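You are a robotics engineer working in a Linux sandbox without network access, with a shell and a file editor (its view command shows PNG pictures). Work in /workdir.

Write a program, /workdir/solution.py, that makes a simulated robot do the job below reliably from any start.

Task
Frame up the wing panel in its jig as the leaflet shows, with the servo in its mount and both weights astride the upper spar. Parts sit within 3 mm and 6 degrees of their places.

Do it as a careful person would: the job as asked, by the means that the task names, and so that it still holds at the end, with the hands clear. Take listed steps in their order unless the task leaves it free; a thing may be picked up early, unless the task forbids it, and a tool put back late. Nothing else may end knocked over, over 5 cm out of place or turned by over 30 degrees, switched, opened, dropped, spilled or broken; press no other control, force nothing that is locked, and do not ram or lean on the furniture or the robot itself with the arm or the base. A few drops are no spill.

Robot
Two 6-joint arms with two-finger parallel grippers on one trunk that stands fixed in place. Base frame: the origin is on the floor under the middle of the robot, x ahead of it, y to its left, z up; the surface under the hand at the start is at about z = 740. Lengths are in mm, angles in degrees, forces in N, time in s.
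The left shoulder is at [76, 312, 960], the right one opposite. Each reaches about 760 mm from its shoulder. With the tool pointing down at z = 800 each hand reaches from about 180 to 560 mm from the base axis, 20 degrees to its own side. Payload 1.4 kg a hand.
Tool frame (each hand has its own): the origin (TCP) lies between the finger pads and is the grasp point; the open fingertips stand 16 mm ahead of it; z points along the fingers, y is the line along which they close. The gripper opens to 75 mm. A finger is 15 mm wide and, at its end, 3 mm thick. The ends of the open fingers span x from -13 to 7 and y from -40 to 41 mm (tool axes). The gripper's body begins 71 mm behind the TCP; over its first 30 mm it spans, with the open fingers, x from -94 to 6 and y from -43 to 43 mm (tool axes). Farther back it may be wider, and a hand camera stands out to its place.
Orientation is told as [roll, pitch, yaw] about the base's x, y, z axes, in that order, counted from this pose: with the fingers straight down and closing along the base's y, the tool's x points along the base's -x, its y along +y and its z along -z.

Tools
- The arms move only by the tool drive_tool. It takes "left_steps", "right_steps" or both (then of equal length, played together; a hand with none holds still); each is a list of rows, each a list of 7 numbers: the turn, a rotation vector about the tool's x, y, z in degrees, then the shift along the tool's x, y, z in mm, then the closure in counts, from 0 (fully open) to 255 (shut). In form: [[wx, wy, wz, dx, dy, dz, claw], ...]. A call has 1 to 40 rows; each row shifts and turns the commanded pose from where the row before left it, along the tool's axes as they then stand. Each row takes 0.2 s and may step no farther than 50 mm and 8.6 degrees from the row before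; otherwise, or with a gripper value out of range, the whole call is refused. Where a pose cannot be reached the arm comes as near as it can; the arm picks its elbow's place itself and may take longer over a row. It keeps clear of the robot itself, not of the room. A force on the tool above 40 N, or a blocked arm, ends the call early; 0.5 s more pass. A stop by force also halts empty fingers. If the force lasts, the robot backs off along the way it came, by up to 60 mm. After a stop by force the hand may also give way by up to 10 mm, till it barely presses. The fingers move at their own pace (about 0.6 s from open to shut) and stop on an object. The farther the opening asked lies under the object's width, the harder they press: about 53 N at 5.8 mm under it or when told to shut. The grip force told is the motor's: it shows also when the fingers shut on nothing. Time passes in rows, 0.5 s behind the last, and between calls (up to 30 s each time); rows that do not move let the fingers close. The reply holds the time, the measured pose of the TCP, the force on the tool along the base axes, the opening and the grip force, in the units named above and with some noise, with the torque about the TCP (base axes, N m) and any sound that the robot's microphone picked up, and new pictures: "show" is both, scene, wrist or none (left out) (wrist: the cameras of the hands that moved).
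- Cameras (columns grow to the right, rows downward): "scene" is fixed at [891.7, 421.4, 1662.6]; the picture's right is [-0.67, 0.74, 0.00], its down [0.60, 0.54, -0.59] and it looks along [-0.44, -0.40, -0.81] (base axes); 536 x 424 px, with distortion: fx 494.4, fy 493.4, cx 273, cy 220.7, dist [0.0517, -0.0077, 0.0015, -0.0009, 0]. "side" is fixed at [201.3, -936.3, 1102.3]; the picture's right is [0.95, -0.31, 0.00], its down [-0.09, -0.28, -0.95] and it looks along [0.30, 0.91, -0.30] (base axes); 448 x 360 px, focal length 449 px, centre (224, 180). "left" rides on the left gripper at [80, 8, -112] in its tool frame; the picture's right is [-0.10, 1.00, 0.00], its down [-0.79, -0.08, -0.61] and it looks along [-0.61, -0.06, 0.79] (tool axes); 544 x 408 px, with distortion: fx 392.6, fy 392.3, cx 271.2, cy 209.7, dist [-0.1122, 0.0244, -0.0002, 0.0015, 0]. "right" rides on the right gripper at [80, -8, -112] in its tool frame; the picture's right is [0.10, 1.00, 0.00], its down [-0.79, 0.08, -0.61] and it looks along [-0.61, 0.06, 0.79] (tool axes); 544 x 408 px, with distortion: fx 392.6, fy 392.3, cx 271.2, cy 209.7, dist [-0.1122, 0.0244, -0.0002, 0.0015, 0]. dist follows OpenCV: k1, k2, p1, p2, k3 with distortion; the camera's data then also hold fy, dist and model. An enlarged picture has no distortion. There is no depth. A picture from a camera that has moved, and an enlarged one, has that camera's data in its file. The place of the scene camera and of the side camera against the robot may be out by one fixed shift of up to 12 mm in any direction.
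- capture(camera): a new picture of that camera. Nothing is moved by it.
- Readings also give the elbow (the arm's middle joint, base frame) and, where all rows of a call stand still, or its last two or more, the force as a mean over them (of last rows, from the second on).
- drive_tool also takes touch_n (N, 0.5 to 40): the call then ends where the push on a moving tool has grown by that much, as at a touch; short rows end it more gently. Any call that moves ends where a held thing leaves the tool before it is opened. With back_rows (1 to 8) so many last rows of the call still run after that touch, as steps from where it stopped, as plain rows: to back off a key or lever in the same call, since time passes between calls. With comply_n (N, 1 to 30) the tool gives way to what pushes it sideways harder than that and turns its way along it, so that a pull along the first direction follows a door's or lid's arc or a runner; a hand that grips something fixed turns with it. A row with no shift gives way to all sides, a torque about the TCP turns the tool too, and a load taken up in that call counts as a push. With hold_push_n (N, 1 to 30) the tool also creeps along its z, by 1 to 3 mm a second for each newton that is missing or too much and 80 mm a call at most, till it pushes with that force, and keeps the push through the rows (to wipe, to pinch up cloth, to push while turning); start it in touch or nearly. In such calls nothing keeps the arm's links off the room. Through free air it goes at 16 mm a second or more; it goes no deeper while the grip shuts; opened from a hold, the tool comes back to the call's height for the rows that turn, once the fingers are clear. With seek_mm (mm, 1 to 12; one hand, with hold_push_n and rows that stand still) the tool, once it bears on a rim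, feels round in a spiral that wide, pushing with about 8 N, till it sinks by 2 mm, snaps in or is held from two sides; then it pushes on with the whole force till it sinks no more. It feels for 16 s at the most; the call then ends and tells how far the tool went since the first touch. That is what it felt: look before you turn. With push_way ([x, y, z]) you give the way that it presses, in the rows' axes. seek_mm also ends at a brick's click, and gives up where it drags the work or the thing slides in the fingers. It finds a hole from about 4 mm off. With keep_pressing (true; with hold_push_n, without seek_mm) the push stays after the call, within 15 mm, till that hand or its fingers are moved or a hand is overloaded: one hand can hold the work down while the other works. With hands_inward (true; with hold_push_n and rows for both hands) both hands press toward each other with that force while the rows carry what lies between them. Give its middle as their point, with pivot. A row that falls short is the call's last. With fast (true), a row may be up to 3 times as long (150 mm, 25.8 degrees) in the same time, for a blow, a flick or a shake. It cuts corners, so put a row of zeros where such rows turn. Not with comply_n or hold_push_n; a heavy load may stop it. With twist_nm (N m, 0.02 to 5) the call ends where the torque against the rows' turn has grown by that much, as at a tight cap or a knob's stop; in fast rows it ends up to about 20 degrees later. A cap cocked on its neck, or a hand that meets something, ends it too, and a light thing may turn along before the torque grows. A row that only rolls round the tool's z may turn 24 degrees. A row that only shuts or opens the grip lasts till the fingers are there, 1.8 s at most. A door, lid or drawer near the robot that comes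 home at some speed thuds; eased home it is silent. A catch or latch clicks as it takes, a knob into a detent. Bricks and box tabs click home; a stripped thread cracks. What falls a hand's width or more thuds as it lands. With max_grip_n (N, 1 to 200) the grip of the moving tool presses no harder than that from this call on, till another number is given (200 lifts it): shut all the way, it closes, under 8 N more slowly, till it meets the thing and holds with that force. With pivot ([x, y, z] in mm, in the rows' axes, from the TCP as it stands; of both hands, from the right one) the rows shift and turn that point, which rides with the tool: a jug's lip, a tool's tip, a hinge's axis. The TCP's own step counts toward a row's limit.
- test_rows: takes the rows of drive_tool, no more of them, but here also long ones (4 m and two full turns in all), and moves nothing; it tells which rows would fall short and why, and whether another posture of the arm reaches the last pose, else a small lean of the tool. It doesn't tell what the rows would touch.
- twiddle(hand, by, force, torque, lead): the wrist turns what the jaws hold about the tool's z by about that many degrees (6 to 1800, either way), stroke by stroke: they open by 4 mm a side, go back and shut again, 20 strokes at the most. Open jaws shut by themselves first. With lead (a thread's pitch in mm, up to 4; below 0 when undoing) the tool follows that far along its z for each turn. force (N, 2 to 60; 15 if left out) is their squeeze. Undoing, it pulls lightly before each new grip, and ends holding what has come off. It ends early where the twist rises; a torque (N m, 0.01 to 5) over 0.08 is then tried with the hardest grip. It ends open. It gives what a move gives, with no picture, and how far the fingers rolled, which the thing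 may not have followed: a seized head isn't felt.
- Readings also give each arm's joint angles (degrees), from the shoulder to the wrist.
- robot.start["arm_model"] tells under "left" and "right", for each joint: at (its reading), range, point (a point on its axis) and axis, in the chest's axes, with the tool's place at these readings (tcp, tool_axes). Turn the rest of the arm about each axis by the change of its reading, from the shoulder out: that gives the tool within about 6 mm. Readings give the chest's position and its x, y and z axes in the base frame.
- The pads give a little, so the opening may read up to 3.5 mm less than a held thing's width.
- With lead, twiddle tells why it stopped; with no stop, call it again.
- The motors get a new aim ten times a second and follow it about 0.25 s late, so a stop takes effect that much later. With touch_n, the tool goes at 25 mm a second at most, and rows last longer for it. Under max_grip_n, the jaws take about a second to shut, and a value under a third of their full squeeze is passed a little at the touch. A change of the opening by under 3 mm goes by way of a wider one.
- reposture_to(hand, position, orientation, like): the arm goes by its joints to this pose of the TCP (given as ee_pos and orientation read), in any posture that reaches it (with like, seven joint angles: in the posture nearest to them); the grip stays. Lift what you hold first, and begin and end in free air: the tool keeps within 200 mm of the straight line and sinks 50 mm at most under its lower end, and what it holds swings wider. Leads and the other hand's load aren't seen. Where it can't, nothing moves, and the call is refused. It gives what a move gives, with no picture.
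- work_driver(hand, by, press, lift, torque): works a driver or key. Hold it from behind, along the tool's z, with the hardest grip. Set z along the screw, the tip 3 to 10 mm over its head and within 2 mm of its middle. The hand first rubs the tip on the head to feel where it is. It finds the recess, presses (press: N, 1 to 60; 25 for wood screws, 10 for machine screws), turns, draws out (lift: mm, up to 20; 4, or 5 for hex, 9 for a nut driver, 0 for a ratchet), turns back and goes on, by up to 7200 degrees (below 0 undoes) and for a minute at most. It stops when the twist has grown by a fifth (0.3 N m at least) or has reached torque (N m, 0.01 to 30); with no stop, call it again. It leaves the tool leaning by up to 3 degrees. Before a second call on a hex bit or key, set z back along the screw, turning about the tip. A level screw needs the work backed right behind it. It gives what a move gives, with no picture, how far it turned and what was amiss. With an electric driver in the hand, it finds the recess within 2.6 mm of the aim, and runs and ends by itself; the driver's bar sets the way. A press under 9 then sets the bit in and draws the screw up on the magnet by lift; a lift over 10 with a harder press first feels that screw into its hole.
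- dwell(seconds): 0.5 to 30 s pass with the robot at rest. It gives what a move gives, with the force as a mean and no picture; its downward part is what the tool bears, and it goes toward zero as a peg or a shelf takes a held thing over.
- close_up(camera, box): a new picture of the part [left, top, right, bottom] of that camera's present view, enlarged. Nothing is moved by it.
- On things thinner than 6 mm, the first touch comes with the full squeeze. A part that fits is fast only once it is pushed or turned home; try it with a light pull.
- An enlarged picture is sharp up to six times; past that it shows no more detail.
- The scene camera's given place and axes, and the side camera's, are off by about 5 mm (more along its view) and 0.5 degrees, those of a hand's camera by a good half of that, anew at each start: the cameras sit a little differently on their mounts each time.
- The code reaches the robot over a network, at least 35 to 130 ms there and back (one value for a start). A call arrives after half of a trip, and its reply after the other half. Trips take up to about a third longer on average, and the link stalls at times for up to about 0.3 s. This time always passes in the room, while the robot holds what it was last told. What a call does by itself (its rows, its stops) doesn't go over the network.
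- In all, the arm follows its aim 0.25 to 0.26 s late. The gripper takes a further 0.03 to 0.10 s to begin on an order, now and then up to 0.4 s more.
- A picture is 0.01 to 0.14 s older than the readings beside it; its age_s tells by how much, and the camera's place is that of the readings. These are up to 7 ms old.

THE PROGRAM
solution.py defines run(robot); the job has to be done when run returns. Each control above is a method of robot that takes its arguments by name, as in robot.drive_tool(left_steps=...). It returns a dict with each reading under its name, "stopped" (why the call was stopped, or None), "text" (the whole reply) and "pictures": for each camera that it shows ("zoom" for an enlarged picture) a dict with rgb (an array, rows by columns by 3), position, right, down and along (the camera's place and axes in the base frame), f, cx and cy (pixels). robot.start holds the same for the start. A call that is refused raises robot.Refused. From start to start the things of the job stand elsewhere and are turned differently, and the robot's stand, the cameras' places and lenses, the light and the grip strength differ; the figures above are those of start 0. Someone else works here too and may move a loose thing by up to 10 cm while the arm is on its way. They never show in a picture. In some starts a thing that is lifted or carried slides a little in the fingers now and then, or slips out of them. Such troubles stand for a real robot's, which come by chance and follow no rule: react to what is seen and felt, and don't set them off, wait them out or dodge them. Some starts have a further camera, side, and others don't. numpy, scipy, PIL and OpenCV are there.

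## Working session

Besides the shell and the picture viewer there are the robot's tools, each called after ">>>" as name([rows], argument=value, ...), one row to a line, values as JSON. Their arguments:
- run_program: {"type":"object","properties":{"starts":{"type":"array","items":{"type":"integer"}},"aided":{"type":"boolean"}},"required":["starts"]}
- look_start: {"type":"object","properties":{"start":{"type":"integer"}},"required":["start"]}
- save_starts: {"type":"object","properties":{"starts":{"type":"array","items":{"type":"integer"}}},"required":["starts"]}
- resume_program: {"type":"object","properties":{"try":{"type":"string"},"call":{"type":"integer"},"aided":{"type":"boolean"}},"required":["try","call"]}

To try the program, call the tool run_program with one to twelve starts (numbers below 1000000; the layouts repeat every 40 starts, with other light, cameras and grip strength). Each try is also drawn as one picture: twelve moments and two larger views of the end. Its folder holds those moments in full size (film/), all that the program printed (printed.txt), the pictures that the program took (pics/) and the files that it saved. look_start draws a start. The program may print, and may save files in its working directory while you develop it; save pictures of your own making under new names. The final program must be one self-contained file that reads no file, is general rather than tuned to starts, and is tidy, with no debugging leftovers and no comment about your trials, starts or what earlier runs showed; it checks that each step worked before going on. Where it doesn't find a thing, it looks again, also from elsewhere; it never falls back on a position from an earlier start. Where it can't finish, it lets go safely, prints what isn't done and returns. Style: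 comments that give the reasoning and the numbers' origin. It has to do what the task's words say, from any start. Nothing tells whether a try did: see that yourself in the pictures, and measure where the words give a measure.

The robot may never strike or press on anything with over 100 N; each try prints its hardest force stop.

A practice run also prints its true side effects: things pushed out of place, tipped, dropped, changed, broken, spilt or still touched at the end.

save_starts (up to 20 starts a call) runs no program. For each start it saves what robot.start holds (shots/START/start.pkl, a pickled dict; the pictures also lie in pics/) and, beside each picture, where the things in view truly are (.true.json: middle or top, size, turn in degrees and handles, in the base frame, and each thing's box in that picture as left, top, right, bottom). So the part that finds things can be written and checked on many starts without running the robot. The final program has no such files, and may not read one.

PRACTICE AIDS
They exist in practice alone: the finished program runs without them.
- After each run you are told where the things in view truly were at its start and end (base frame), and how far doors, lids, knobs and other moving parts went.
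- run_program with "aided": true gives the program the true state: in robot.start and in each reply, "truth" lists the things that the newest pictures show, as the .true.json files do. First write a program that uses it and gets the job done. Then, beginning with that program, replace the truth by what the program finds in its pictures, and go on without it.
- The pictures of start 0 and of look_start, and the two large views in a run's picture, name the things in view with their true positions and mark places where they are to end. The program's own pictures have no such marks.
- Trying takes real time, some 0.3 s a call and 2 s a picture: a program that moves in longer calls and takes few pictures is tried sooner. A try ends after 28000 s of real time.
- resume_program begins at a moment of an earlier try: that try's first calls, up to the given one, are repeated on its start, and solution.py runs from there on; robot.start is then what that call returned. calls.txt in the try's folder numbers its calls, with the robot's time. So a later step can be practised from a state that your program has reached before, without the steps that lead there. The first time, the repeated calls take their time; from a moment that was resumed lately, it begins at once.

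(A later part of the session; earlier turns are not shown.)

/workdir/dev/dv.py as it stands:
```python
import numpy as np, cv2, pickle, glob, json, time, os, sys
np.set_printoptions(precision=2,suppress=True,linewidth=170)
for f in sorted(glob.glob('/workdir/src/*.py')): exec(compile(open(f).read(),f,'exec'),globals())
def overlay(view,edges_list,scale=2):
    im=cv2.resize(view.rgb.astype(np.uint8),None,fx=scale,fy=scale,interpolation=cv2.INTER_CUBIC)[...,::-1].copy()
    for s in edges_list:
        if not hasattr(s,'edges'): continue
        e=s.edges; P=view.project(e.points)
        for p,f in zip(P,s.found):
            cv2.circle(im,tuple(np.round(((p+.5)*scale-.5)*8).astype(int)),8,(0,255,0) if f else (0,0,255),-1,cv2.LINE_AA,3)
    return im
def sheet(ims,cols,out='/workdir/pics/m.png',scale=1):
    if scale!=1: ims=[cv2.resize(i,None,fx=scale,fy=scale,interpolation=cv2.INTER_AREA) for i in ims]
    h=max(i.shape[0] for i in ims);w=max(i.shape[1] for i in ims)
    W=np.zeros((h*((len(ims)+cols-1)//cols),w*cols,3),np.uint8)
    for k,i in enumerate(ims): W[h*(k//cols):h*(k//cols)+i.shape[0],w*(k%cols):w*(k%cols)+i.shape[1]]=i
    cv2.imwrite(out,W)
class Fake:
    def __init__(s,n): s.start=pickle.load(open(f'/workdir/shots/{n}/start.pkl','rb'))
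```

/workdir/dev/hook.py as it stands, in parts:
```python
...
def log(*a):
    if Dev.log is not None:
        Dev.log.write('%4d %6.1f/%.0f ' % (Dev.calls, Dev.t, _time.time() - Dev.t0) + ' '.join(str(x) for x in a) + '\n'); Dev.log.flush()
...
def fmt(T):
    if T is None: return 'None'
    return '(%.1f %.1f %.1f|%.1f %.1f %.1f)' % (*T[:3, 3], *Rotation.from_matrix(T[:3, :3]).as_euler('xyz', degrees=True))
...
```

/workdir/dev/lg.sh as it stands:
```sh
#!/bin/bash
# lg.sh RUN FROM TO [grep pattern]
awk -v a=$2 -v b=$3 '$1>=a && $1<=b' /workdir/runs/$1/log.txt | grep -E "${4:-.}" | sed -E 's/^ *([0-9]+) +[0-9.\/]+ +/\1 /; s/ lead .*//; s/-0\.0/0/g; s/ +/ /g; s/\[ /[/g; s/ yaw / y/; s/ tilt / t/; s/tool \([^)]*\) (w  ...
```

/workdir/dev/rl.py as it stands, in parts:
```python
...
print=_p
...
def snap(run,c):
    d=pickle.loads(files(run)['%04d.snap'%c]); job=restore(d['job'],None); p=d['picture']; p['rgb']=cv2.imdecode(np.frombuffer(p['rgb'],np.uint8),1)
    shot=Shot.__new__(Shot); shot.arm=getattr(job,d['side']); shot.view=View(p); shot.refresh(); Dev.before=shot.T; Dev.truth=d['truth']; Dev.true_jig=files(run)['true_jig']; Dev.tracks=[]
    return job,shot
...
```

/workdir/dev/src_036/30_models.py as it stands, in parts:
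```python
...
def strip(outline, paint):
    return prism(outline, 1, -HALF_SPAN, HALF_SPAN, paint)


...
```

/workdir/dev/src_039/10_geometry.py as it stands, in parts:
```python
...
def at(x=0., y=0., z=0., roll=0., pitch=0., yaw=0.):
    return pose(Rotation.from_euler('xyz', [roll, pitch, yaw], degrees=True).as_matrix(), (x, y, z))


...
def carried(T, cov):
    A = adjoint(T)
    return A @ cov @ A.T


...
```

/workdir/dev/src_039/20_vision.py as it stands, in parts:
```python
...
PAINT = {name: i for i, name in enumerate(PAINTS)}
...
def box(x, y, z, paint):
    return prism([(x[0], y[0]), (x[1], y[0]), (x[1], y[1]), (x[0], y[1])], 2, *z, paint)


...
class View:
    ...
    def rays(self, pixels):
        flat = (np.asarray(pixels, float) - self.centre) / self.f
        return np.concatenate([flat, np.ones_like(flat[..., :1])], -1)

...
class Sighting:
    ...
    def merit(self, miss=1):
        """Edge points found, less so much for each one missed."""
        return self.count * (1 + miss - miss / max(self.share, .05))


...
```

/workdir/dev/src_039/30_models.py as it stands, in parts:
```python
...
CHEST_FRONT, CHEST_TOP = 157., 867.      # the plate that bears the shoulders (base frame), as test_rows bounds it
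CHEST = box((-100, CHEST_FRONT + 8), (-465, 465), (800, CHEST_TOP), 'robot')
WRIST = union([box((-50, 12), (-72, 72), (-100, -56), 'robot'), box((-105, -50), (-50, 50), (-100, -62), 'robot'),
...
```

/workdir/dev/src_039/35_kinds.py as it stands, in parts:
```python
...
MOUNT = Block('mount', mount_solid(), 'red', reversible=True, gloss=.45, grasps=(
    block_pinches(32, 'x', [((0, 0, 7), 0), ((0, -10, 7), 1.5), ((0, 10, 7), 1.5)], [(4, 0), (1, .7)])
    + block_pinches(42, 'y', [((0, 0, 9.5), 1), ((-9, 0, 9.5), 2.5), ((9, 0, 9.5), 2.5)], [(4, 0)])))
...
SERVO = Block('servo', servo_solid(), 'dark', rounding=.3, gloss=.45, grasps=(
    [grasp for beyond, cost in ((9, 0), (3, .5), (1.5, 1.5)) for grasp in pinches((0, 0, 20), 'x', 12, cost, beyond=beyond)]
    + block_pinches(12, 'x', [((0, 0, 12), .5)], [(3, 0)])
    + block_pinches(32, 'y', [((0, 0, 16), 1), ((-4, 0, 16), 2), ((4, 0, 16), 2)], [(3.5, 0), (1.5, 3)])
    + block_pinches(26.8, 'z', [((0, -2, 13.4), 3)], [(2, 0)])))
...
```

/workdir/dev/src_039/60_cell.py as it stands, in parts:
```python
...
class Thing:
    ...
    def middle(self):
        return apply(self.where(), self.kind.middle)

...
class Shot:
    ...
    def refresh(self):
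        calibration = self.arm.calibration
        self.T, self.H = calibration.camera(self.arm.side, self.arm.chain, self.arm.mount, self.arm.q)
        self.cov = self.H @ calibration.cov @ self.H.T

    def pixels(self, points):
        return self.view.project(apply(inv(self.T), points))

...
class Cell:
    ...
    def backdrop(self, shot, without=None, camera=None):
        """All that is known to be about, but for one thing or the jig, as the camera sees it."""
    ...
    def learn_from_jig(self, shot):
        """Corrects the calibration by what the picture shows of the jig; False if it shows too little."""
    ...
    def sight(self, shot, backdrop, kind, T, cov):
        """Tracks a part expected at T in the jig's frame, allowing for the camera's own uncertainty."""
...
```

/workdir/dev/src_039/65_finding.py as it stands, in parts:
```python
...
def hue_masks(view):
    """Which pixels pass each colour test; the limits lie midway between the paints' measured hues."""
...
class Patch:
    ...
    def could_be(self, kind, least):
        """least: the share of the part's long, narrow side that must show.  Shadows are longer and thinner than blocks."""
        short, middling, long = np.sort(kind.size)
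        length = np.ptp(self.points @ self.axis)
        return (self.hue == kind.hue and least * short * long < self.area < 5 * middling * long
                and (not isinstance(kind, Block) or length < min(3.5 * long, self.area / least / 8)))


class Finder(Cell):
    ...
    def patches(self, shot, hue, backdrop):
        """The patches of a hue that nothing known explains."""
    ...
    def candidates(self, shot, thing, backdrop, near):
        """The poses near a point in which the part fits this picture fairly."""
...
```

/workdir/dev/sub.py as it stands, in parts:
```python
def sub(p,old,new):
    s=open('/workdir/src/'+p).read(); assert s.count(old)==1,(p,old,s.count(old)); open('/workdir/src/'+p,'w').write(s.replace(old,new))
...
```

View /workdir/pics/m.png

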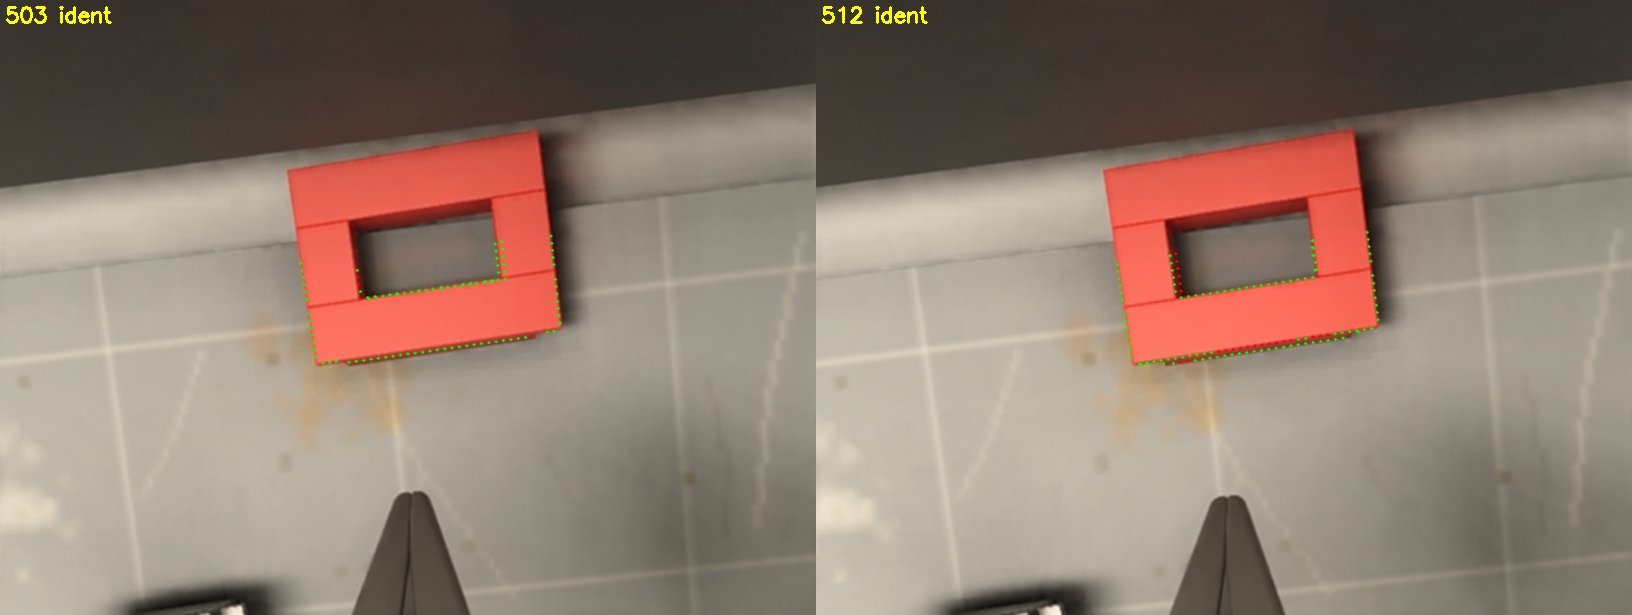

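```bash
cd /workdir && sed -n 1,215p src/20_vision.py
```

```text
# ======================================================================================
# Seeing.  Every thing is a polyhedron.  It is drawn at its expected pose, the picture is
# searched across each drawn edge for a step of the expected colours, and the pose is
# moved until drawn and found edges agree.
# ======================================================================================

# Per paint: warmth = log(red / blue) and log brightness of a face turned upward.  Only
# their differences across an edge are used, so exposure and colour cast drop out.
PAINTS = dict(unknown=(0., 0.), plate=(-.15, -.45), mat=(-.05, -.1), blue=(-.9, -.45), spruce=(.6, .2),
              balsa=(.4, .35), brown=(.85, -.4), orange=(1.4, -.2), red=(1.2, -.45), brass=(1.2, .1),
              bevel=(1.2, -.5), black=(0., -1.3), white=(0., .35), robot=(0., -1.4))
PAINT = {name: i for i, name in enumerate(PAINTS)}
PAINT_LOOK = np.array(list(PAINTS.values()))


class Solid:
    """Corners, faces (corner lists, anticlockwise from outside) and a paint for each face."""

    rounding = 0.                          # mm by which rounded edges draw its outline in
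    gloss = 0.                             # what an edge of unexpected colours counts for: faces may mirror the lamps

    def __init__(self, corners, faces, paints):
        self.corners, self.faces, self.paints = np.array(corners, float), faces, np.array(paints)
        normals, edges, waiting = [], [], {}
        for i, face in enumerate(faces):
            p = self.corners[face]
            n = np.cross(p - p[0], np.roll(p, -1, 0) - p[0]).sum(0)
            normals.append(n / max(np.linalg.norm(n), 1e-9))
            for a, b in zip(face, face[1:] + face[:1]):
                if (b, a) in waiting:
                    edges.append((a, b, i, waiting.pop((b, a))))
                else:
                    waiting[a, b] = i
        self.normals, self.edges = np.array(normals), np.array(edges)
        self.anchors = self.corners[[face[0] for face in faces]]
        longest = max(map(len, faces))
        self.padded = np.array([face + face[:1] * (longest - len(face)) for face in faces])

    def edge_points(self, spacing):
        return np.vstack([np.linspace(a, b, int(np.linalg.norm(b - a) / spacing) + 2)
                          for a, b in self.corners[self.edges[:, :2]]])


def prism(outline, axis, low, high, paint):
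    """An outline in the two other axes (in x, y, z order), drawn out along the given axis."""
    outline = np.array(outline, float)
    x, y = outline.T
    if (x @ np.roll(y, -1) > y @ np.roll(x, -1)) == (axis == 1):
        outline = outline[::-1]
    n = len(outline)
    corners = np.vstack([np.insert(outline, axis, end, 1) for end in (low, high)])
    faces = [list(range(n))[::-1], list(range(n, 2 * n))]
    faces += [[i, (i + 1) % n, (i + 1) % n + n, i + n] for i in range(n)]
    return Solid(corners, faces, [PAINT[paint]] * len(faces))


def loft(rings, paint):
    """A solid through a row of outlines that have the same number of corners."""
    n, corners = len(rings[0]), np.vstack(rings)
    faces = [list(range(n))[::-1], list(range(len(corners) - n, len(corners)))]
    faces += [[k + i, k + (i + 1) % n, k + (i + 1) % n + n, k + i + n]
              for k in range(0, len(corners) - n, n) for i in range(n)]
    solid = Solid(corners, faces, [PAINT[paint]] * len(faces))
    outward = solid.normals[0] @ (corners[0] - corners.mean(0)) > 0
    return solid if outward else Solid(corners, [face[::-1] for face in faces], solid.paints)


def box(x, y, z, paint):
    return prism([(x[0], y[0]), (x[1], y[0]), (x[1], y[1]), (x[0], y[1])], 2, *z, paint)


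def union(solids):
    corners, faces, paints = [], [], []
    for s in solids:
        faces += [[i + len(corners) for i in face] for face in s.faces]
        corners += list(s.corners)
        paints += list(s.paints)
    return Solid(corners, faces, paints)


def moved(solid, T):
    return Solid(apply(T, solid.corners), solid.faces, solid.paints)


class View:
    """An enlarged picture (those have no distortion) with its camera's data."""

    def __init__(self, picture):
        self.rgb = picture['rgb'].astype(np.float32)
        self.f, self.centre = picture['f'], np.array([picture['cx'], picture['cy']])
        self.height, self.width = self.rgb.shape[:2]
        axes = np.array([picture['right'], picture['down'], picture['along']]).T
        self.told = pose(Rotation.from_matrix(axes).as_matrix(), picture['position'])
        self.smooth = cv2.GaussianBlur(self.rgb, (0, 0), .7)
        self.white = max(np.percentile(self.smooth[::2, ::2].max(2), 99.8), 200)      # the level of glare

    def resized(self, size, scale, middle):
        """A blank square view that is scaled about a pixel of this one."""
        cx, cy = (self.centre - middle) * scale + size // 2
        return View(dict(rgb=np.zeros((size, size, 3)), f=self.f * scale, cx=cx, cy=cy, position=self.told[:3, 3],
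                         right=self.told[:3, 0], down=self.told[:3, 1], along=self.told[:3, 2]))

    def project(self, points):
        """Pixels of points in the camera's frame."""
        return points[..., :2] / np.maximum(points[..., 2:], 1e-3) * self.f + self.centre

    def rays(self, pixels):
        flat = (np.asarray(pixels, float) - self.centre) / self.f
        return np.concatenate([flat, np.ones_like(flat[..., :1])], -1)

    def hues(self):
        """log(red / green), log(blue / green) and brightness, with the grey surroundings made neutral."""
        rgb = self.smooth + 12
        hues = np.log(rgb[..., ::2] / rgb[..., 1:2])
        some, grey = hues[::4, ::4][rgb[::4, ::4, 1] > 70], np.zeros(2)
        for _ in range(4):
            weight = np.exp(-((some - grey) ** 2).sum(1) / .03)
            grey = weight @ some / (weight.sum() + 1e-9)
        return hues[..., 0] - grey[0], hues[..., 1] - grey[1], self.smooth.mean(2)

    def colours(self, pixels):
        pixels = pixels.astype(np.float32)
        return cv2.remap(self.smooth, pixels[..., 0], pixels[..., 1], cv2.INTER_CUBIC,
                         borderMode=cv2.BORDER_REPLICATE)


def warmth_and_light(rgb):
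    rgb = np.maximum(rgb, 0) + 12          # the offset keeps the grain of dark pixels out
    return np.stack([np.log(rgb[..., 0] / rgb[..., 2]), np.log(rgb.mean(-1))], -1)


def clip_near(p, near=15.):
    """The part of a polygon that lies in front of the camera."""
    kept = []
    for a, b in zip(p, np.roll(p, -1, 0)):
        if a[2] >= near:
            kept.append(a)
        if (a[2] >= near) != (b[2] >= near):
            kept.append(a + (b - a) * (near - a[2]) / (b[2] - a[2]))
    return np.array(kept)


class Drawing:
    """Depth-buffer drawing of (solid, pose in the camera's frame) pairs, over a backdrop if one is given."""

    def __init__(self, view, things, up, backdrop=None):
        shape, self.view, self.up = (view.height, view.width), view, up
        if backdrop is None:
            self.nearness, self.face = np.zeros(shape, np.float32), np.zeros(shape, np.int32)     # nearness: 1 / depth
            looks, paints = [np.zeros((1, 2))], [[PAINT['unknown']]]
        else:
            self.nearness, self.face = backdrop.nearness.copy(), backdrop.face.copy()
            looks, paints = [backdrop.looks], [backdrop.paints]
        columns = ((np.arange(view.width) - view.centre[0]) / view.f).astype(np.float32)
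        rows = ((np.arange(view.height) - view.centre[1]) / view.f).astype(np.float32)[:, None]
        first = self.first = len(looks[0])      # faces from this number on are not the backdrop's
        for solid, T in things:
            corners, normals = apply(T, solid.corners), solid.normals @ T[:3, :3].T
            offsets = (apply(T, solid.anchors) * normals).sum(1)
            pixels = view.project(corners)
            spans = pixels[solid.padded]
            in_view = (spans.max(1) > 0).all(1) & (spans.min(1) < shape[::-1]).all(1)
            for i in np.flatnonzero((offsets < -1e-3) & in_view):
                face = solid.faces[i]
                outline = pixels[face]
                if corners[face, 2].min() < 15:
                    cut = clip_near(corners[face])
                    if len(cut) < 3:
                        continue
                    outline = view.project(cut)
                x0, y0 = np.maximum(outline.min(0), 0).astype(int)
                x1, y1 = np.minimum(outline.max(0) + 2, shape[::-1]).astype(int)
                if x1 <= x0 or y1 <= y0:
                    continue
                inside = np.zeros((y1 - y0, x1 - x0), np.uint8)
                cv2.fillPoly(inside, [np.round((outline - (x0, y0)) * 8).astype(np.int32)], 1, shift=3)
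                a, b, c = normals[i] / offsets[i]
                nearness = np.minimum(a * columns[x0:x1] + (b * rows[y0:y1] + c),
                                      1 / max(corners[face, 2].min(), 15))
                front = (inside > 0) & (nearness > self.nearness[y0:y1, x0:x1])
                self.nearness[y0:y1, x0:x1][front] = nearness[front]
                self.face[y0:y1, x0:x1][front] = first + i
            look = PAINT_LOOK[solid.paints].copy()
            look[:, 1] -= .55 * (1 - np.maximum(normals @ up, 0))     # upright faces get less light
            looks.append(look)
            paints.append(solid.paints)
            first += len(look)
        self.looks, self.paints = np.concatenate(looks), np.concatenate(paints)
        self.paint = self.paints[self.face]


class Edges:
    """Points on a solid's visible edges, each with the colour steps found across it."""

    CANDIDATES = 3

    def __init__(self, view, drawing, solid, T, reach=0, spacing=5, margin=5):
        self.view, self.T = view, T
        self.sample(view, drawing, solid, T, spacing, margin)
        if reach and len(self.points):
            self.search(view, int(np.ceil(reach)), solid.gloss)
            self.offset += (self.outward * solid.rounding * view.f / self.points[:, 2])[:, None]

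    def sample(self, view, drawing, solid, T, spacing, margin):
        corners, normals = apply(T, solid.corners), solid.normals @ T[:3, :3].T
        facing = (apply(T, solid.anchors) * normals).sum(1) < 0
        e = solid.edges[facing[solid.edges[:, 2]] | facing[solid.edges[:, 3]]]
        a, b = corners[e[:, 0]], corners[e[:, 1]]
        depth = np.maximum((a[:, 2] + b[:, 2]) / 2, 60)
        length = np.minimum(np.linalg.norm(b - a, axis=1) * view.f / depth,
                            np.linalg.norm(view.project(b) - view.project(a), axis=1))
        count = np.where(length > 4, np.maximum(length // spacing, 1), 0).astype(int)
        which = np.repeat(np.arange(len(e)), count)
        share = (np.arange(len(which)) - np.repeat(np.cumsum(count) - count, count) + 1) / (count[which] + 1)
        points = a[which] + (b - a)[which] * share[:, None]
```

```bash
cd /workdir && cat > dev/bd.py <<'EOF'
import sys
exec(open('/workdir/dev/rl.py').read())
ims=[]
for c in sys.argv[2:]:
    job,shot=snap(sys.argv[1],int(c)); b=job.backdrop(shot)
    print(c,'cam',(job.calibration.jig@shot.T)[:3,3],'jig',job.calibration.jig[:3,3])
    im=shot.view.rgb.astype(np.uint8)[...,::-1].copy(); m=(b.paint==PAINT['robot']); im[m]=im[m]//2+np.array([120,0,0],np.uint8); ims.append(im)
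cv2.imwrite('pics/m.png',np.hstack(ims))
EOF
python3 dev/bd.py 039_start225 508 512 517
```

```text
508 cam [ 128.44  167.77 1103.81] jig [ 355.52 -109.19  764.74]
512 cam [202.1  159.38 976.55] jig [ 355.52 -109.19  764.74]
517 cam [111.21 157.81 915.05] jig [ 355.55 -109.2   764.71]
```

View /workdir/pics/m.png

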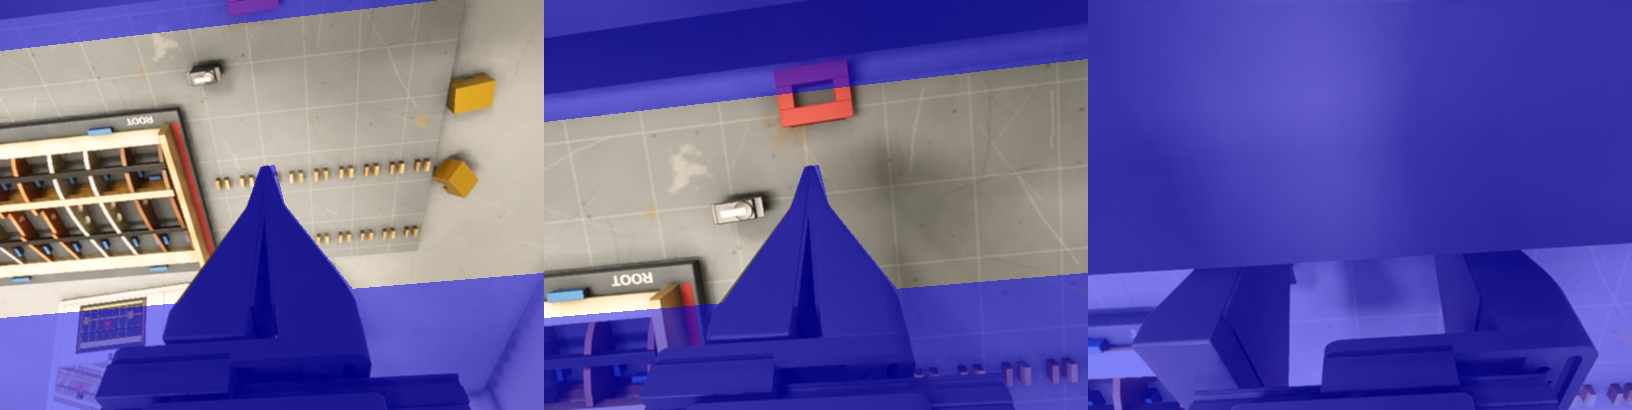

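```bash
cd /workdir && sed -n 215,431p src/20_vision.py
```

```text
        points = a[which] + (b - a)[which] * share[:, None]
        pixels = view.project(points)
        along = view.project(points + (b - a)[which] * 1e-3) - pixels
        along /= np.maximum(np.linalg.norm(along, axis=1, keepdims=True), 1e-12)
        across = along[:, ::-1] * (-1, 1)
        keep = (points[:, 2] > 20) & (pixels > 5).all(1) & (pixels < (view.width - 6, view.height - 6)).all(1)
        keep = np.flatnonzero(keep)
        sides = [tuple(np.round(pixels[keep] + across[keep] * s).astype(int).T[::-1]) for s in (-1.8, 0, 1.8)]
        in_front = 1 / np.maximum(drawing.nearness[sides[1]], 1e-9) > points[keep, 2] * (1 - 4 / view.f) - .5
        by_robot = grown(drawing.paint == PAINT['robot'], margin)
        step = drawing.looks[drawing.face[sides[2]]] - drawing.looks[drawing.face[sides[0]]]
        step /= (.25, .6)                  # how much each of the two varies within one paint
        good = in_front & (np.linalg.norm(step, axis=1) > .75) & ~by_robot[sides[1]]
        keep = keep[good]
        own = [(drawing.face[side] >= drawing.first) * 1. for side in sides[::2]]
        self.step, self.edge, self.outward = step[good], which[keep], (own[0] - own[1])[good]
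        self.points, self.pixels, self.across = points[keep], pixels[keep], across[keep]

    def search(self, view, reach, gloss):
        def contrast(change):
            return np.hypot(1.5 * (change[..., 0] - change[..., 2]), .7 * change.mean(2))

        offsets = np.arange(-reach - 3, reach + 4)
        line = self.pixels[:, None] + self.across[:, None] * offsets[:, None]
        sideways = self.across[:, None, ::-1] * (-1, 1)
        lines = [view.colours(line + sideways * s) for s in (-1.2, 0, 1.2)]
        rgb = sum(lines) / 3
        look = warmth_and_light(rgb) / (.25, .6)
        found = look[:, 5:-1] - look[:, 1:-5]
        match = (found * self.step[:, None]).sum(2) / (self.step ** 2).sum(1)[:, None]
        blown = np.clip((rgb.max(2) / view.white - .9) / .06, 0, 1)      # glare takes the warmth out of pale wood
        match += .5 * np.maximum((blown[:, 5:-1] - blown[:, 1:-5]) * np.clip(2 * self.step[:, 1:], -1, 1), 0)
        strength = contrast(rgb[:, 3:-1] - rgb[:, 1:-3])
        before, here, after = strength[:, :-2], strength[:, 1:-1], strength[:, 2:]
        inside = ((line[:, 3:-3] > 2) & (line[:, 3:-3] < (view.width - 3, view.height - 3))).all(2)
        expected = np.clip((match - .15) / .4, 0, 1) * np.clip(here / 14, 0, 1)
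        parallel = np.clip((here - 2 * contrast(lines[2] - lines[0])[:, 3:-3] - 6) / 12, 0, 1)
        score = ((here >= before) & (here > after) & inside) * np.maximum(expected, gloss * parallel)
        peak = offsets[3:-3] + .5 * (before - after) / np.minimum(before - 2 * here + after, -1e-6)
        best = np.argsort(-score + 1e-3 * abs(offsets[3:-3]), 1)[:, :self.CANDIDATES]
        self.score = np.take_along_axis(score, best, 1)
        self.offset = np.where(self.score > 0, np.take_along_axis(peak, best, 1), 1e3)

    def jacobian(self):
        """Pixels across each edge for a twist of the solid in its own frame."""
        p, n = self.points, self.across
        g = np.c_[n, -(n * p[:, :2]).sum(1) / p[:, 2]] * (self.view.f / p[:, 2:])
        return np.c_[np.cross(p, g), g] @ adjoint(self.T)

    def noise(self, found):
        """Covariance (pixels) of the found offsets.

        Errors along one edge go together, most of all where a corner is rounded between two faces.
        Bright faces bleed into dark ones, and the model may be a little too thick or thin: without
        these two, a thin part's width would pass for its distance.
        """
        edge, outward, darkward = self.edge[found], self.outward[found], np.sign(self.step[found, 1])
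        per_mm = self.view.f / self.points[found, 2]
        along_edge = np.hypot(.2, np.where(outward == 0, .25, .06) * per_mm)
        return (.45 ** 2 * np.eye(len(edge)) + np.outer(along_edge, along_edge) * (edge == edge[:, None])
                + .25 ** 2 * np.outer(darkward, darkward) + .08 ** 2 * np.outer(outward * per_mm, outward * per_mm))

    def weigh(self, moves, blur):
        """For expected moves across the edges: each point's weight, found offset and likelihood."""
        near = self.score * np.exp(-.5 * np.minimum(((self.offset - moves[..., None]) / blur) ** 2, 60))
        total = near.sum(-1)
        offset = (near * self.offset).sum(-1) / np.maximum(total, 1e-12)
        return total / (total + .15), offset, np.log1p(near.max(-1) / .15)


class Sighting:
    """A fitted pose, the covariance of its twist, and the share and count of edge points found."""

    def __init__(self, T, cov, share=0., count=0, information=None):
        self.T, self.cov, self.share, self.count = T, cov, share, count
        self.information = np.zeros((6, 6)) if information is None else information

    def good(self, share=.5, count=25):
        return self.share >= share and self.count >= count

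    def merit(self, miss=1):
        """Edge points found, less so much for each one missed."""
        return self.count * (1 + miss - miss / max(self.share, .05))


def track(backdrop, solid, T, cov):
    """Fits the pose (in the camera's frame) of a solid expected at T with twist covariance cov.

    The backdrop is the drawing of all else that is in view.
    """
    view, expected, stiffness, reach = backdrop.view, T, np.linalg.inv(cov), None
    result = Sighting(T, cov)
    for stage in range(3):
        drawing = Drawing(view, [(solid, T)], backdrop.up, backdrop)
        if reach is None:
            edges = Edges(view, drawing, solid, T)
            if len(edges.points) < 8:
                return result
            J = edges.jacobian()
            reach = np.clip(2.8 * np.sqrt(np.percentile(((J @ cov) * J).sum(1), 90)), 4, 45)
        edges = Edges(view, drawing, solid, T, reach)
        if len(edges.points) < 8:
            return result
        J, prior = edges.jacobian(), to_twist(inv(T) @ expected)
        # While it searches, all the points together count as 60 independent ones at most.
        worth = min(.5, 60 / len(J))
        twists = np.zeros((1, 6))
        if reach > 5:                      # a wide search has false minima: start from many poses
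            draws = np.random.default_rng(0).normal(size=(int(4 * reach), 6))
            twists = np.vstack([twists, draws @ np.linalg.cholesky(cov).T * (1.2 if stage == 0 else .1)])
        pairs = (J[:, :, None] * J[:, None]).reshape(-1, 36)
        for blur in np.geomspace(np.clip(reach / 4, 1.5, 7), .7, 9):
            weight, offset, fit = edges.weigh(twists @ J.T, blur)
            weight = weight * worth / (.6 * blur) ** 2
            information = (weight @ pairs).reshape(-1, 6, 6)
            twists = np.linalg.solve(information + stiffness,
                                     ((weight * offset) @ J + stiffness @ prior)[..., None])[..., 0]
            if len(twists) > 8:
                merit = fit.sum(1) * worth - .5 * (((twists - prior) @ stiffness) * (twists - prior)).sum(1)
                twists = twists[np.argsort(-merit)[:max(8, int(.6 * len(twists)))]]
        weight, offset, fit = edges.weigh(twists @ J.T, 1.)
        merit = fit.sum(1) * worth - .5 * (((twists - prior) @ stiffness) * (twists - prior)).sum(1)
        best = np.argmax(merit)
        found = weight[best] > .5
        trust = np.linalg.solve(edges.noise(found), J[found]).T
        information = trust @ J[found]
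        twist = np.linalg.solve(information + stiffness, trust @ offset[best, found] + stiffness @ prior)
        T, move = T @ from_twist(twist), abs(J @ twist).max()
        result = Sighting(T, np.linalg.inv(information + stiffness), found.mean(), found.sum(), information)
        result.edges, result.found = edges, found
        if move < 1.5:
            break
        reach = np.clip(move / 3, 4, 8)
    return result


def grown(mask, pixels):
    return cv2.dilate(mask.astype(np.uint8), np.ones((2 * pixels + 1, 2 * pixels + 1))) > 0


def blobs(mask, smallest):
    """The pixels (column, row) of each connected patch of a mask."""
    count, labels, stats, _ = cv2.connectedComponentsWithStats(mask.astype(np.uint8))
    return [np.argwhere(labels == i)[:, ::-1] for i in range(1, count) if stats[i, cv2.CC_STAT_AREA] >= smallest]


def edge_maps(look):
    """For each of 8 directions, how clearly the (warmth, light) picture steps that way at each pixel."""
    dx, dy = (cv2.Sobel((look / (.25, .6)).astype(np.float32), -1, *way) / 4 for way in ((1, 0), (0, 1)))
    doubled = ((dx + 1j * dy) ** 2).sum(2)      # doubling the angle drops the step's sign
    size = np.sqrt(abs(doubled))
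    return np.array([np.clip(size / .6, 0, 1) * np.maximum(np.cos(np.angle(doubled) - k * np.pi / 4), 0) ** 2
                     for k in range(8)], np.float32)


def sweep(backdrop, solid, poses, coloured):
    """Slides the solid across the picture from each of some poses that share a middle: a coarse but wide search.

    Gives (score, pose) pairs.  Edges count unless the backdrop explains them, and so do coloured pixels inside.
    """
    view, middle = backdrop.view, apply(poses[0], (solid.corners.min(0) + solid.corners.max(0)) / 2)
    half, reach, per_mm = 40, 45, 1.3      # pixels of the reduced picture: room for the solid, and for sliding it
    scale, centre, size = per_mm * middle[2] / view.f, view.project(middle), 2 * (half + reach) + 1

    def reduced(image):
        image = cv2.GaussianBlur(image.astype(np.float32), (0, 0), .4 / scale)
        return cv2.warpAffine(image, np.c_[np.eye(2) * scale, half + reach - centre * scale], (size, size),
                              borderMode=cv2.BORDER_REPLICATE)

    seen, known = edge_maps(warmth_and_light(reduced(view.rgb))), edge_maps(reduced(backdrop.looks[backdrop.face]))
    maps = [cv2.GaussianBlur(cv2.dilate(new * (1 - .7 * cv2.dilate(old, np.ones((7, 7)))), np.ones((3, 3))), (0, 0), .8)
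            for new, old in zip(seen, known)]
    windows = np.lib.stride_tricks.sliding_window_view(np.array(maps + [reduced(coloured)]), (2 * reach + 1,) * 2, (1, 2))
    small, scored = view.resized(2 * half + 1, scale, centre), []
    for T in poses:
        drawing = Drawing(small, [(solid, T)], backdrop.up)
        edges = Edges(small, drawing, solid, T, spacing=3)
        way = np.round(np.arctan2(edges.across[:, 1], edges.across[:, 0]) / np.pi * 8).astype(int) % 8
        column, row = edges.pixels.round().astype(int).T
        score = (windows[way, row, column] - .55).sum(0)
        row, column = 5 * np.array(np.nonzero(drawing.face[::5, ::5]))
        score += .5 * (windows[8, row, column] - .3).sum(0)
        best = np.array(np.unravel_index(score.argmax(), score.shape)[::-1]) - reach
        scored.append((score.max(), shifted(T, np.r_[best / per_mm, 0])))
    return scored


def match_spots(view, spots, points, T, cov):
    """Poses, best first, that lay a solid's points over spots in the picture: a coarse but wide search."""
    stiffness, blur = np.linalg.inv(cov), 7 * view.f / apply(T, points.mean(0))[2]     # 7 mm in pixels

    def pair(P, blur):
        misses = spots[:, None] - view.project(apply(P, points))
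        nearest = (misses ** 2).sum(2).argmin(1)
        misses = misses[np.arange(len(spots)), nearest]
        return nearest, misses, np.exp(-.5 * (misses ** 2).sum(1) / blur ** 2)

    draws = np.random.default_rng(0).normal(size=(1500, 6)) @ np.linalg.cholesky(cov).T
    starts = sorted((T @ from_twist(t) for t in draws), key=lambda P: -pair(P, 1.5 * blur)[2].sum())
    found = []
    for P in starts[:60]:
        for width in blur * np.geomspace(1.5, .5, 7):
            nearest, misses, weight = pair(P, width)
            p = apply(P, points[nearest])
            J = []
            for n in np.eye(2):
                g = np.c_[np.tile(n, (len(p), 1)), -(p[:, :2] @ n) / p[:, 2]] * (view.f / p[:, 2:])
                J.append(np.c_[np.cross(p, g), g] @ adjoint(P))
            J, weight, prior = np.vstack(J), np.tile(weight, 2) / width ** 2, to_twist(inv(P) @ T)
            P = P @ from_twist(np.linalg.solve((J.T * weight) @ J + stiffness,
                                               (J.T * weight) @ misses.T.ravel() + stiffness @ prior))
        found.append((pair(P, blur / 2)[2].sum() - .1 * prior @ stiffness @ prior, P))
    distinct = []
    for _, P in sorted(found, key=lambda item: -item[0]):
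        if all(gap(P, other)[0] > 15 for other in distinct):
            distinct.append(P)
    return distinct[:3]
```

```bash
cd /workdir && cat > dev/ch.py <<'EOF'
import sys
exec(open('/workdir/dev/rl.py').read())
job,shot=snap('039_start225',517); C=job.calibration.jig@shot.T
g=shot.view.smooth.mean(2)
for col in (210,270,320):
    r=200+np.argmax(np.diff(g[200:300,col])); ray=C[:3,:3]@shot.view.rays((col,r+.5)); print(col,r,C[:3,3]+ray*(867-C[2,3])/ray[2],C[:3,3]+ray*(800-C[2,3])/ray[2])
job,shot=snap('039_start225',512); C=job.calibration.jig@shot.T
g=shot.view.smooth.mean(2)
for col in (100,400,500):
    r=10+np.argmax(np.diff(g[10:120,col])); ray=C[:3,:3]@shot.view.rays((col,r+.5)); print(col,r,[(C[:3,3]+ray*(z-C[2,3])/ray[2]).round().tolist() for z in (867,800,740)])
job,shot=snap('039_start225',511); print(shot.view.f)
job,shot=snap('039_start225',502); print(shot.view.f)
for m in (8,2,-4):
  CHEST = box((-100, CHEST_FRONT + m), (-465, 465), (800, CHEST_TOP), 'robot')
  for c in (502,511):
    job,shot=snap('039_start225',c); j2,_=snap('039_start225',c+2 if c==511 else 506) if 0 else (job,0)
    j3,s3=snap('039_start225',c+1); job.learn_from_jig(s3) if 0 else None; j3.learn_from_jig(s3); shot.arm=j3.left; shot.refresh(); job=j3
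    th=next(t for t in job.things if t.kind is MOUNT); th.T=None; b=job.backdrop(shot)
    poses=job.candidates(shot,th,b,np.array([-194,260,-7.]))
    out=[]
    for T in poses:
        s=job.sight(shot,b,MOUNT,T,carried(at(*MOUNT.middle),MOUNT.GUESSED/9)); out.append((round(s.merit(2)),'%.2f %d'%(s.share,s.count),fmt(s.T)))
    print(m,c,*sorted(out,reverse=True)[:5],sep='\n   ')
EOF
python3 dev/ch.py
```

```text
210 262 [144.33 145.07 867.  ] [190.53 127.31 800.  ]
270 292 [151.11 154.29 867.  ] [206.76 149.4  800.  ]
320 255 [144.16 162.81 867.  ] [190.12 169.78 800.  ]
100 81 [[171.0, 105.0, 867.0], [152.0, 71.0, 800.0], [135.0, 42.0, 740.0]]
400 41 [[170.0, 194.0, 867.0], [150.0, 215.0, 800.0], [133.0, 233.0, 740.0]]
500 28 [[170.0, 221.0, 867.0], [150.0, 259.0, 800.0], [132.0, 293.0, 740.0]]
825.9
831.1
8
   502
   (87, '0.96 95', '(-193.2 260.1 3.8|-179.5 8.6 1.5)')
   (68, '0.92 82', '(-192.5 261.0 5.6|-175.6 -11.1 -178.5)')
   (44, '0.79 94', '(-194.5 260.3 -13.5|0.6 1.9 1.9)')
   (41, '0.78 93', '(-194.5 260.3 -13.5|0.6 1.9 2.0)')
   (13, '0.73 53', '(-193.6 254.4 -10.2|-20.7 8.0 91.7)')
8
   511
   (63, '0.84 103', '(-194.6 260.3 -13.4|0.9 1.8 2.0)')
   (60, '0.83 102', '(-194.6 260.3 -13.4|0.9 1.8 2.0)')
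   (21, '0.73 81', '(-193.6 261.0 1.7|174.4 3.1 2.3)')
   (8, '0.71 48', '(-191.9 254.4 -8.9|-26.8 8.0 91.5)')
   (-3, '0.66 59', '(-195.4 260.5 2.7|177.2 -10.4 2.6)')
2
   502
   (98, '0.85 154', '(-194.5 260.3 -13.8|0.7 1.4 2.0)')
   (97, '0.85 153', '(-194.5 260.3 -13.8|0.7 1.4 2.0)')
   (21, '0.70 133', '(-194.0 260.1 -1.6|175.6 1.9 2.4)')
   (12, '0.70 86', '(-196.9 260.1 -5.0|-6.7 32.2 -1.9)')
   (-1, '0.66 63', '(-190.6 255.0 -8.0|-32.1 6.0 92.7)')
2
   511
   (116, '0.88 162', '(-194.5 260.3 -13.8|1.0 1.4 1.9)')
   (113, '0.87 161', '(-194.5 260.3 -13.8|1.0 1.5 2.0)')
   (33, '0.72 139', '(-194.2 260.0 -2.7|175.6 1.6 2.5)')
   (27, '0.71 135', '(-194.0 260.1 -1.8|175.7 2.1 2.5)')
   (-4, '0.65 64', '(-190.6 254.9 -8.2|-31.8 5.8 92.7)')
-4
   502
   (111, '0.86 167', '(-194.5 260.3 -13.9|0.7 1.4 1.9)')
   (106, '0.85 164', '(-194.5 260.3 -13.9|0.7 1.4 1.9)')
   (10, '0.68 140', '(-194.0 260.1 -1.7|175.7 1.9 2.4)')
   (9, '0.68 137', '(-194.1 260.0 -2.2|176.0 1.6 2.4)')
   (-4, '0.65 68', '(-181.6 262.4 7.1|-146.9 -75.4 150.5)')
-4
   511
   (132, '0.89 176', '(-194.6 260.3 -13.9|1.0 1.5 2.0)')
   (132, '0.89 176', '(-194.5 260.3 -13.9|1.0 1.4 1.9)')
   (10, '0.68 142', '(-194.1 260.0 -1.9|176.1 1.8 2.4)')
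   (9, '0.68 141', '(-194.0 260.1 -1.8|176.0 2.0 2.4)')
   (-12, '0.63 68', '(-191.0 265.6 -8.3|-31.8 -2.9 91.7)')
```

```bash
cd /workdir && bash dev/lg.sh 039_start218 380 900 "PLAN|PRINT|identify|STEP|FIND|GIVE|RECOVER|test .*short|TEXT|STOP" | cut -c1-200 | head -120; cat dev/tplan.py
```

```text
384 identify servo margin False 3 6 0.00 0 None 
390 identify servo margin False 4 8 0.00 0 None 
394 identify servo margin False 1 0 0.00 0 None 
396 identify servo margin False 2 2 0.00 0 None 
399 identify servo margin False 3 2 0.00 0 None 
402 identify servo margin False 4 2 0.00 0 None 
469 identify servo margin False 1 0 0.00 0 None 
471 identify servo margin False 2 0 0.00 0 None 
474 identify servo margin False 1 0 0.00 0 None 
477 identify servo margin False 2 0 0.00 0 None 
482 identify servo margin False 1 0 0.00 0 None 
484 identify servo margin False 2 0 0.00 0 None 
489 identify servo margin False 1 0 0.00 0 None 
492 identify servo margin False 2 0 0.00 0 None 
494 identify servo margin False 1 0 0.00 0 None 
496 identify servo margin False 2 0 0.00 0 None 
498 identify servo margin False 1 0 0.00 0 None 
500 identify servo margin False 2 0 0.00 0 None 
502 identify servo margin False 1 0 0.00 0 None 
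504 identify servo margin False 2 0 0.00 0 None 
506 identify servo margin False 1 0 0.00 0 None 
508 identify servo margin False 2 0 0.00 0 None 
510 identify servo margin False 1 0 0.00 0 None 
512 identify servo margin False 2 0 0.00 0 None 
517 identify servo margin False 1 2 0.00 0 None 
519 identify servo margin False 2 3 0.00 0 None 
522 identify servo margin False 3 3 0.00 0 None 
525 identify servo margin False 4 7 0.00 0 None 
536 identify servo margin False 1 0 0.00 0 None 
542 identify servo margin False 2 0 0.00 0 None 
556 identify servo margin False 1 0 0.00 0 None 
558 identify servo margin False 2 7 0.00 0 None 
561 identify servo margin False 3 7 0.00 0 None 
564 identify servo margin False 4 7 0.00 0 None 
573 identify servo margin T 1 6 0.85 147 (-219.5 95.1 -19.9|137.4 89.9 -32.2) 
573 FIND
578 identify weight margin T 1 8 0.99 164 (-62.7 296.9 -13.9|0.0 0.2 53.7) 
578 FIND
580 identify weight margin False 1 0 0.00 0 None 
582 identify weight margin False 2 0 0.00 0 None 
584 identify weight margin False 1 0 0.00 0 None 
586 identify weight margin False 2 0 0.00 0 None 
589 identify weight margin T 1 10 0.94 146 (-199.2 343.3 -14.0|-4.7 4.2 132.9) 
589 PLAN mount right tip [0. 0.5 6.1] from (-155.9 -14.9 5.3|-0.1 -29.8 145.3) to (5.0 -27.8 29.2|0.0 -30.0 90.0) cost 9.3 final T open 48 37
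618 STEP 16 servo pics 277
618 PLAN servo left tip [-0.7 -0. 17.2] from (-232.4 92.7 -3.7|-0.1 19.9 10.3) to (-150.0 104.7 8.3|0.0 20.0 -90.0) cost 6.2 final False open 48 48
650 PLAN servo left tip [-1.3 -0. 13.8] from (-147.0 115.1 4.6|0.1 -40.1 -90.5) to (-150.0 86.8 4.6|0.0 -40.0 -90.0) cost 4.8 final False open 48 48
684 PLAN servo left tip [-1.3 -0. 13.8] from (-149.0 87.3 4.6|0.2 -40.3 -89.8) to (-150.0 56.8 4.6|0.0 -40.0 -90.0) cost 4.9 final False open 48 48
720 PLAN servo left tip [-1.3 -0. 13.8] from (-148.5 52.1 4.6|0.1 -40.0 -91.1) to (-150.0 -93.2 4.6|0.0 -40.0 -90.0) cost 5.2 final False open 48 48
757 PLAN servo right tip [-1. 0. 14.2] from (-150.5 -99.4 7.6|-0.2 29.9 90.2) to (-150.0 -27.7 12.3|0 -43.0 90.0) cost 7.4 final False open 48 48
788 PLAN servo right tip [0. 0.4 18.6] from (-149.5 -19.0 20.4|0.0 14.8 0.3) to (5.0 -21.3 40.1|0.0 15.0 -90.0) cost 5.7 final T open 28 28
817 STEP 17 weight by the root pics 332
817 PLAN weight left tip [-0. -0.5 12. ] from (-65.6 299.2 13.6|-0.2 -10.0 -36.2) to (-25.0 98.7 45.5|0.0 -10.0 -90.0) cost 0.8 final T open 52 52
844 STEP 18 weight by the tip pics 342
844 PLAN weight left tip [-7.3 -0. 14.1] from (-196.7 337.0 16.5|4.7 5.8 -46.2) to (-141.4 -15.0 16.1|0 10.0 0) cost 6.8 final False open 42 42
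866 PLAN weight right tip [0. 0. 12.] from (-150.3 -15.2 14.1|0.2 0.2 90.3) to (-25.0 -134.5 46.0|0.0 0.0 90.0) cost 1.4 final T open 52 52
import sys; sys.path.insert(0,'/workdir/dev')
from dv import *
order=[BALSA_RIB,ORANGE_RIB,BROWN_RIB,BALSA_RIB,BALSA_RIB,ORANGE_RIB,BALSA_RIB,BROWN_RIB,BALSA_RIB]
def world(x,y):
    j=Job(Fake(0)); j.calibration.jig=at(x,y,766); j.calibration.state[:]=0
    j.things=[Thing(k,at(35,yy,-14)) for k,yy in zip(order,RACK_SLOTS)]+[Thing(k,at(-35,yy,-2,yaw=90)) for k,yy in zip((SPRUCE_SPAR,CARBON_SPAR,SPRUCE_SPAR,CARBON_SPAR,LEADING_EDGE,TRAILING_EDGE),LANES)]
    j.things+=[Thing(MOUNT,at(-180,90,-14,yaw=50)),Thing(SERVO,at(-200,-100,-20,pitch=-90,yaw=10)),Thing(WEIGHT,at(-185,265,-14,yaw=30)),Thing(WEIGHT,at(-26,491,-26,yaw=100))]
    return j
def describe(m):
    t=m.grasp.tool@FINGERTIP; R=(m.place.T@m.grasp.tool)[:3,:3]@TOOL_DOWN; e=Rotation.from_matrix(R).as_euler('xyz',degrees=True)
    return '%s(%.0f,%.0f,%.1f)p%.0f y%.0f c%.1f%s'%(m.arm.side[0].upper(),*t[:3,3],e[1],e[2],m.cost,'' if m.final else '>%.0f,%.0f'%(m.place.T[0,3],m.place.T[1,3])+('T' if m.place.tipped is not None else ''))
if __name__=='__main__':
  for x,y in eval(sys.argv[1]):
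    j=world(x,y); t0=time.time(); out=[]
    for name,kind,place in STEPS:
        th=min([t for t in j.things if t.kind is kind and not t.placed],key=lambda t:np.linalg.norm(t.T[:3,3]-place.T[:3,3])); o=[]
        for k in range(3):
            m=j.plan(th,ON_TAILS if kind is TRAILING_EDGE else place)
            if m.grasp is None: o.append('FAIL'); break
            m.final=any(gap(m.place.T,w.T)[0]<.1 for w in (ON_TAILS if kind is TRAILING_EDGE else place).ways(kind)); o.append(describe(m)); th.T=m.place.T if m.place.tipped is None else m.place.tipped
            if m.final: break
        th.T=place.T; th.placed=True; out.append(name.replace(' rib in slot','')[:9]+':'+' '.join(o))
    print((x,y),round(time.time()-t0),'s',' | '.join(out))
```

```bash
cd /workdir && python3 - <<'EOF'
import re,ast
last=None
for l in open('runs/039_start218/log.txt'):
    c=int(l.split()[0])
    if 330<c<575:
        if ' look ' in l: last=l.split('tool')[1].strip()
        if ' leads ' in l:
            L=ast.literal_eval(l.split('leads ')[1].replace('np.float64','')); print(c,last,len(L),[x for x in L if x[0]=='dark' and abs(x[1][0]+219)<50 and abs(x[1][1]-95)<50])
        if 'FIND' in l or 'PRINT' in l or 'STEP' in l: print(l[:100].rstrip())
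EOF
```

```text
 338  705.5/1192 STEP 15 servo mount pics 156
 338  705.5/1192  FIND
341 (-231.9 102.0 227.4|0.2 0.2 0.1) 7 []
 343  719.8/1212  FIND
368 (-230.7 118.3 224.2|-0.1 0.2 -0.0) 13 []
408 (-260.6 282.6 210.4|-1.0 -10.1 30.4) 15 []
413 (-230.6 -117.1 226.6|0.5 -0.4 -0.1) 15 []
415 (-185.7 -335.0 230.7|0.3 9.7 0.5) 18 []
419 (-127.0 507.5 209.1|-0.4 -10.0 -0.0) 25 []
422 (-217.4 19.1 232.6|-0.0 19.6 60.2) 28 []
424 (-240.5 132.3 231.4|-0.1 10.4 59.8) 30 []
426 (-175.0 -58.8 212.0|-0.0 40.0 60.4) 34 []
432 (-213.0 154.5 186.8|-0.2 -19.7 90.1) 36 []
438 (-208.5 -122.9 159.6|0.2 -30.0 -89.4) 36 []
440 (-211.2 471.2 232.4|-0.1 9.8 -90.3) 43 []
444 (-95.3 -535.3 225.4|0.3 -0.4 -0.4) 44 []
446 (-206.0 -698.7 159.4|-0.3 -29.6 0.5) 45 []
448 (-94.5 -317.0 225.1|0.3 -0.4 -0.4) 47 []
450 (-97.6 -6.6 224.4|-0.2 0.1 -0.1) 49 []
455 (-95.6 318.0 224.4|-0.2 -0.1 0.3) 53 []
459 (3.9 -524.0 210.0|0.5 -9.9 -0.5) 54 []
461 (4.8 -208.8 212.4|-0.1 -10.6 -0.2) 54 []
465 (4.0 208.4 210.2|-0.2 -10.0 -0.0) 56 []
467 (3.3 485.8 208.7|-0.0 -9.7 -0.1) 59 []
527 (-254.5 98.5 211.4|-0.6 -10.2 -30.0) 42 []
529 (-270.9 265.5 211.2|-0.5 -10.4 -0.0) 46 []
531 (-224.9 -49.6 185.4|0.3 -19.6 -59.5) 47 []
544 (-186.9 -405.8 232.4|0.1 9.7 -0.2) 52 []
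548 (-164.0 438.7 186.8|-0.1 -19.8 0.4) 56 []
551 (-209.0 106.0 159.9|0.2 -30.2 -89.9) 63 []
567 (-210.7 -96.5 161.7|-0.9 -30.1 90.2) 65 [('dark', [-229.0, 68.0], 493, 36)]
 573 1443.2/2162  FIND
```

```bash
cd /workdir && python3 - <<'EOF'
exec(open('dev/sub.py').read())
sub('30_models.py',"CHEST = box((-100, CHEST_FRONT + 8), (-465, 465), (800, CHEST_TOP), 'robot')","CHEST = box((-100, CHEST_FRONT - 4), (-465, 465), (800, CHEST_TOP), 'robot')      # as the cameras see it")
EOF
cat > dev/ch2.py <<'EOF'
import sys
exec(open('/workdir/dev/rl.py').read())
ims=[]
for c in (341,368,422,424,432,527):
    job,shot=snap('039_start218',c); job.learn_from_jig(shot); b=job.backdrop(shot)
    P=job.patches(shot,'dark',b)
    print(c,[(p.middle[:2].round().tolist(),round(p.area),p.could_be(SERVO,.6)) for p in P if np.linalg.norm(p.middle[:2]-(-219,95))<70])
    im=shot.view.rgb.astype(np.uint8)[...,::-1].copy(); m=(b.paint==PAINT['robot']); im[m]=im[m]//2+np.array([120,0,0],np.uint8)
    im[hue_masks(shot.view)['dark']&~m]=(0,0,255)
    cv2.circle(im,tuple(shot.pixels(np.array([-219,95,-20.])).astype(int)),30,(0,255,0),1); ims.append(im)
cv2.imwrite('pics/m.png',np.vstack([np.hstack(ims[:3]),np.hstack(ims[3:])]))
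EOF
python3 dev/ch2.py
```

```text
341 []
368 []
422 []
424 []
432 []
527 []
```

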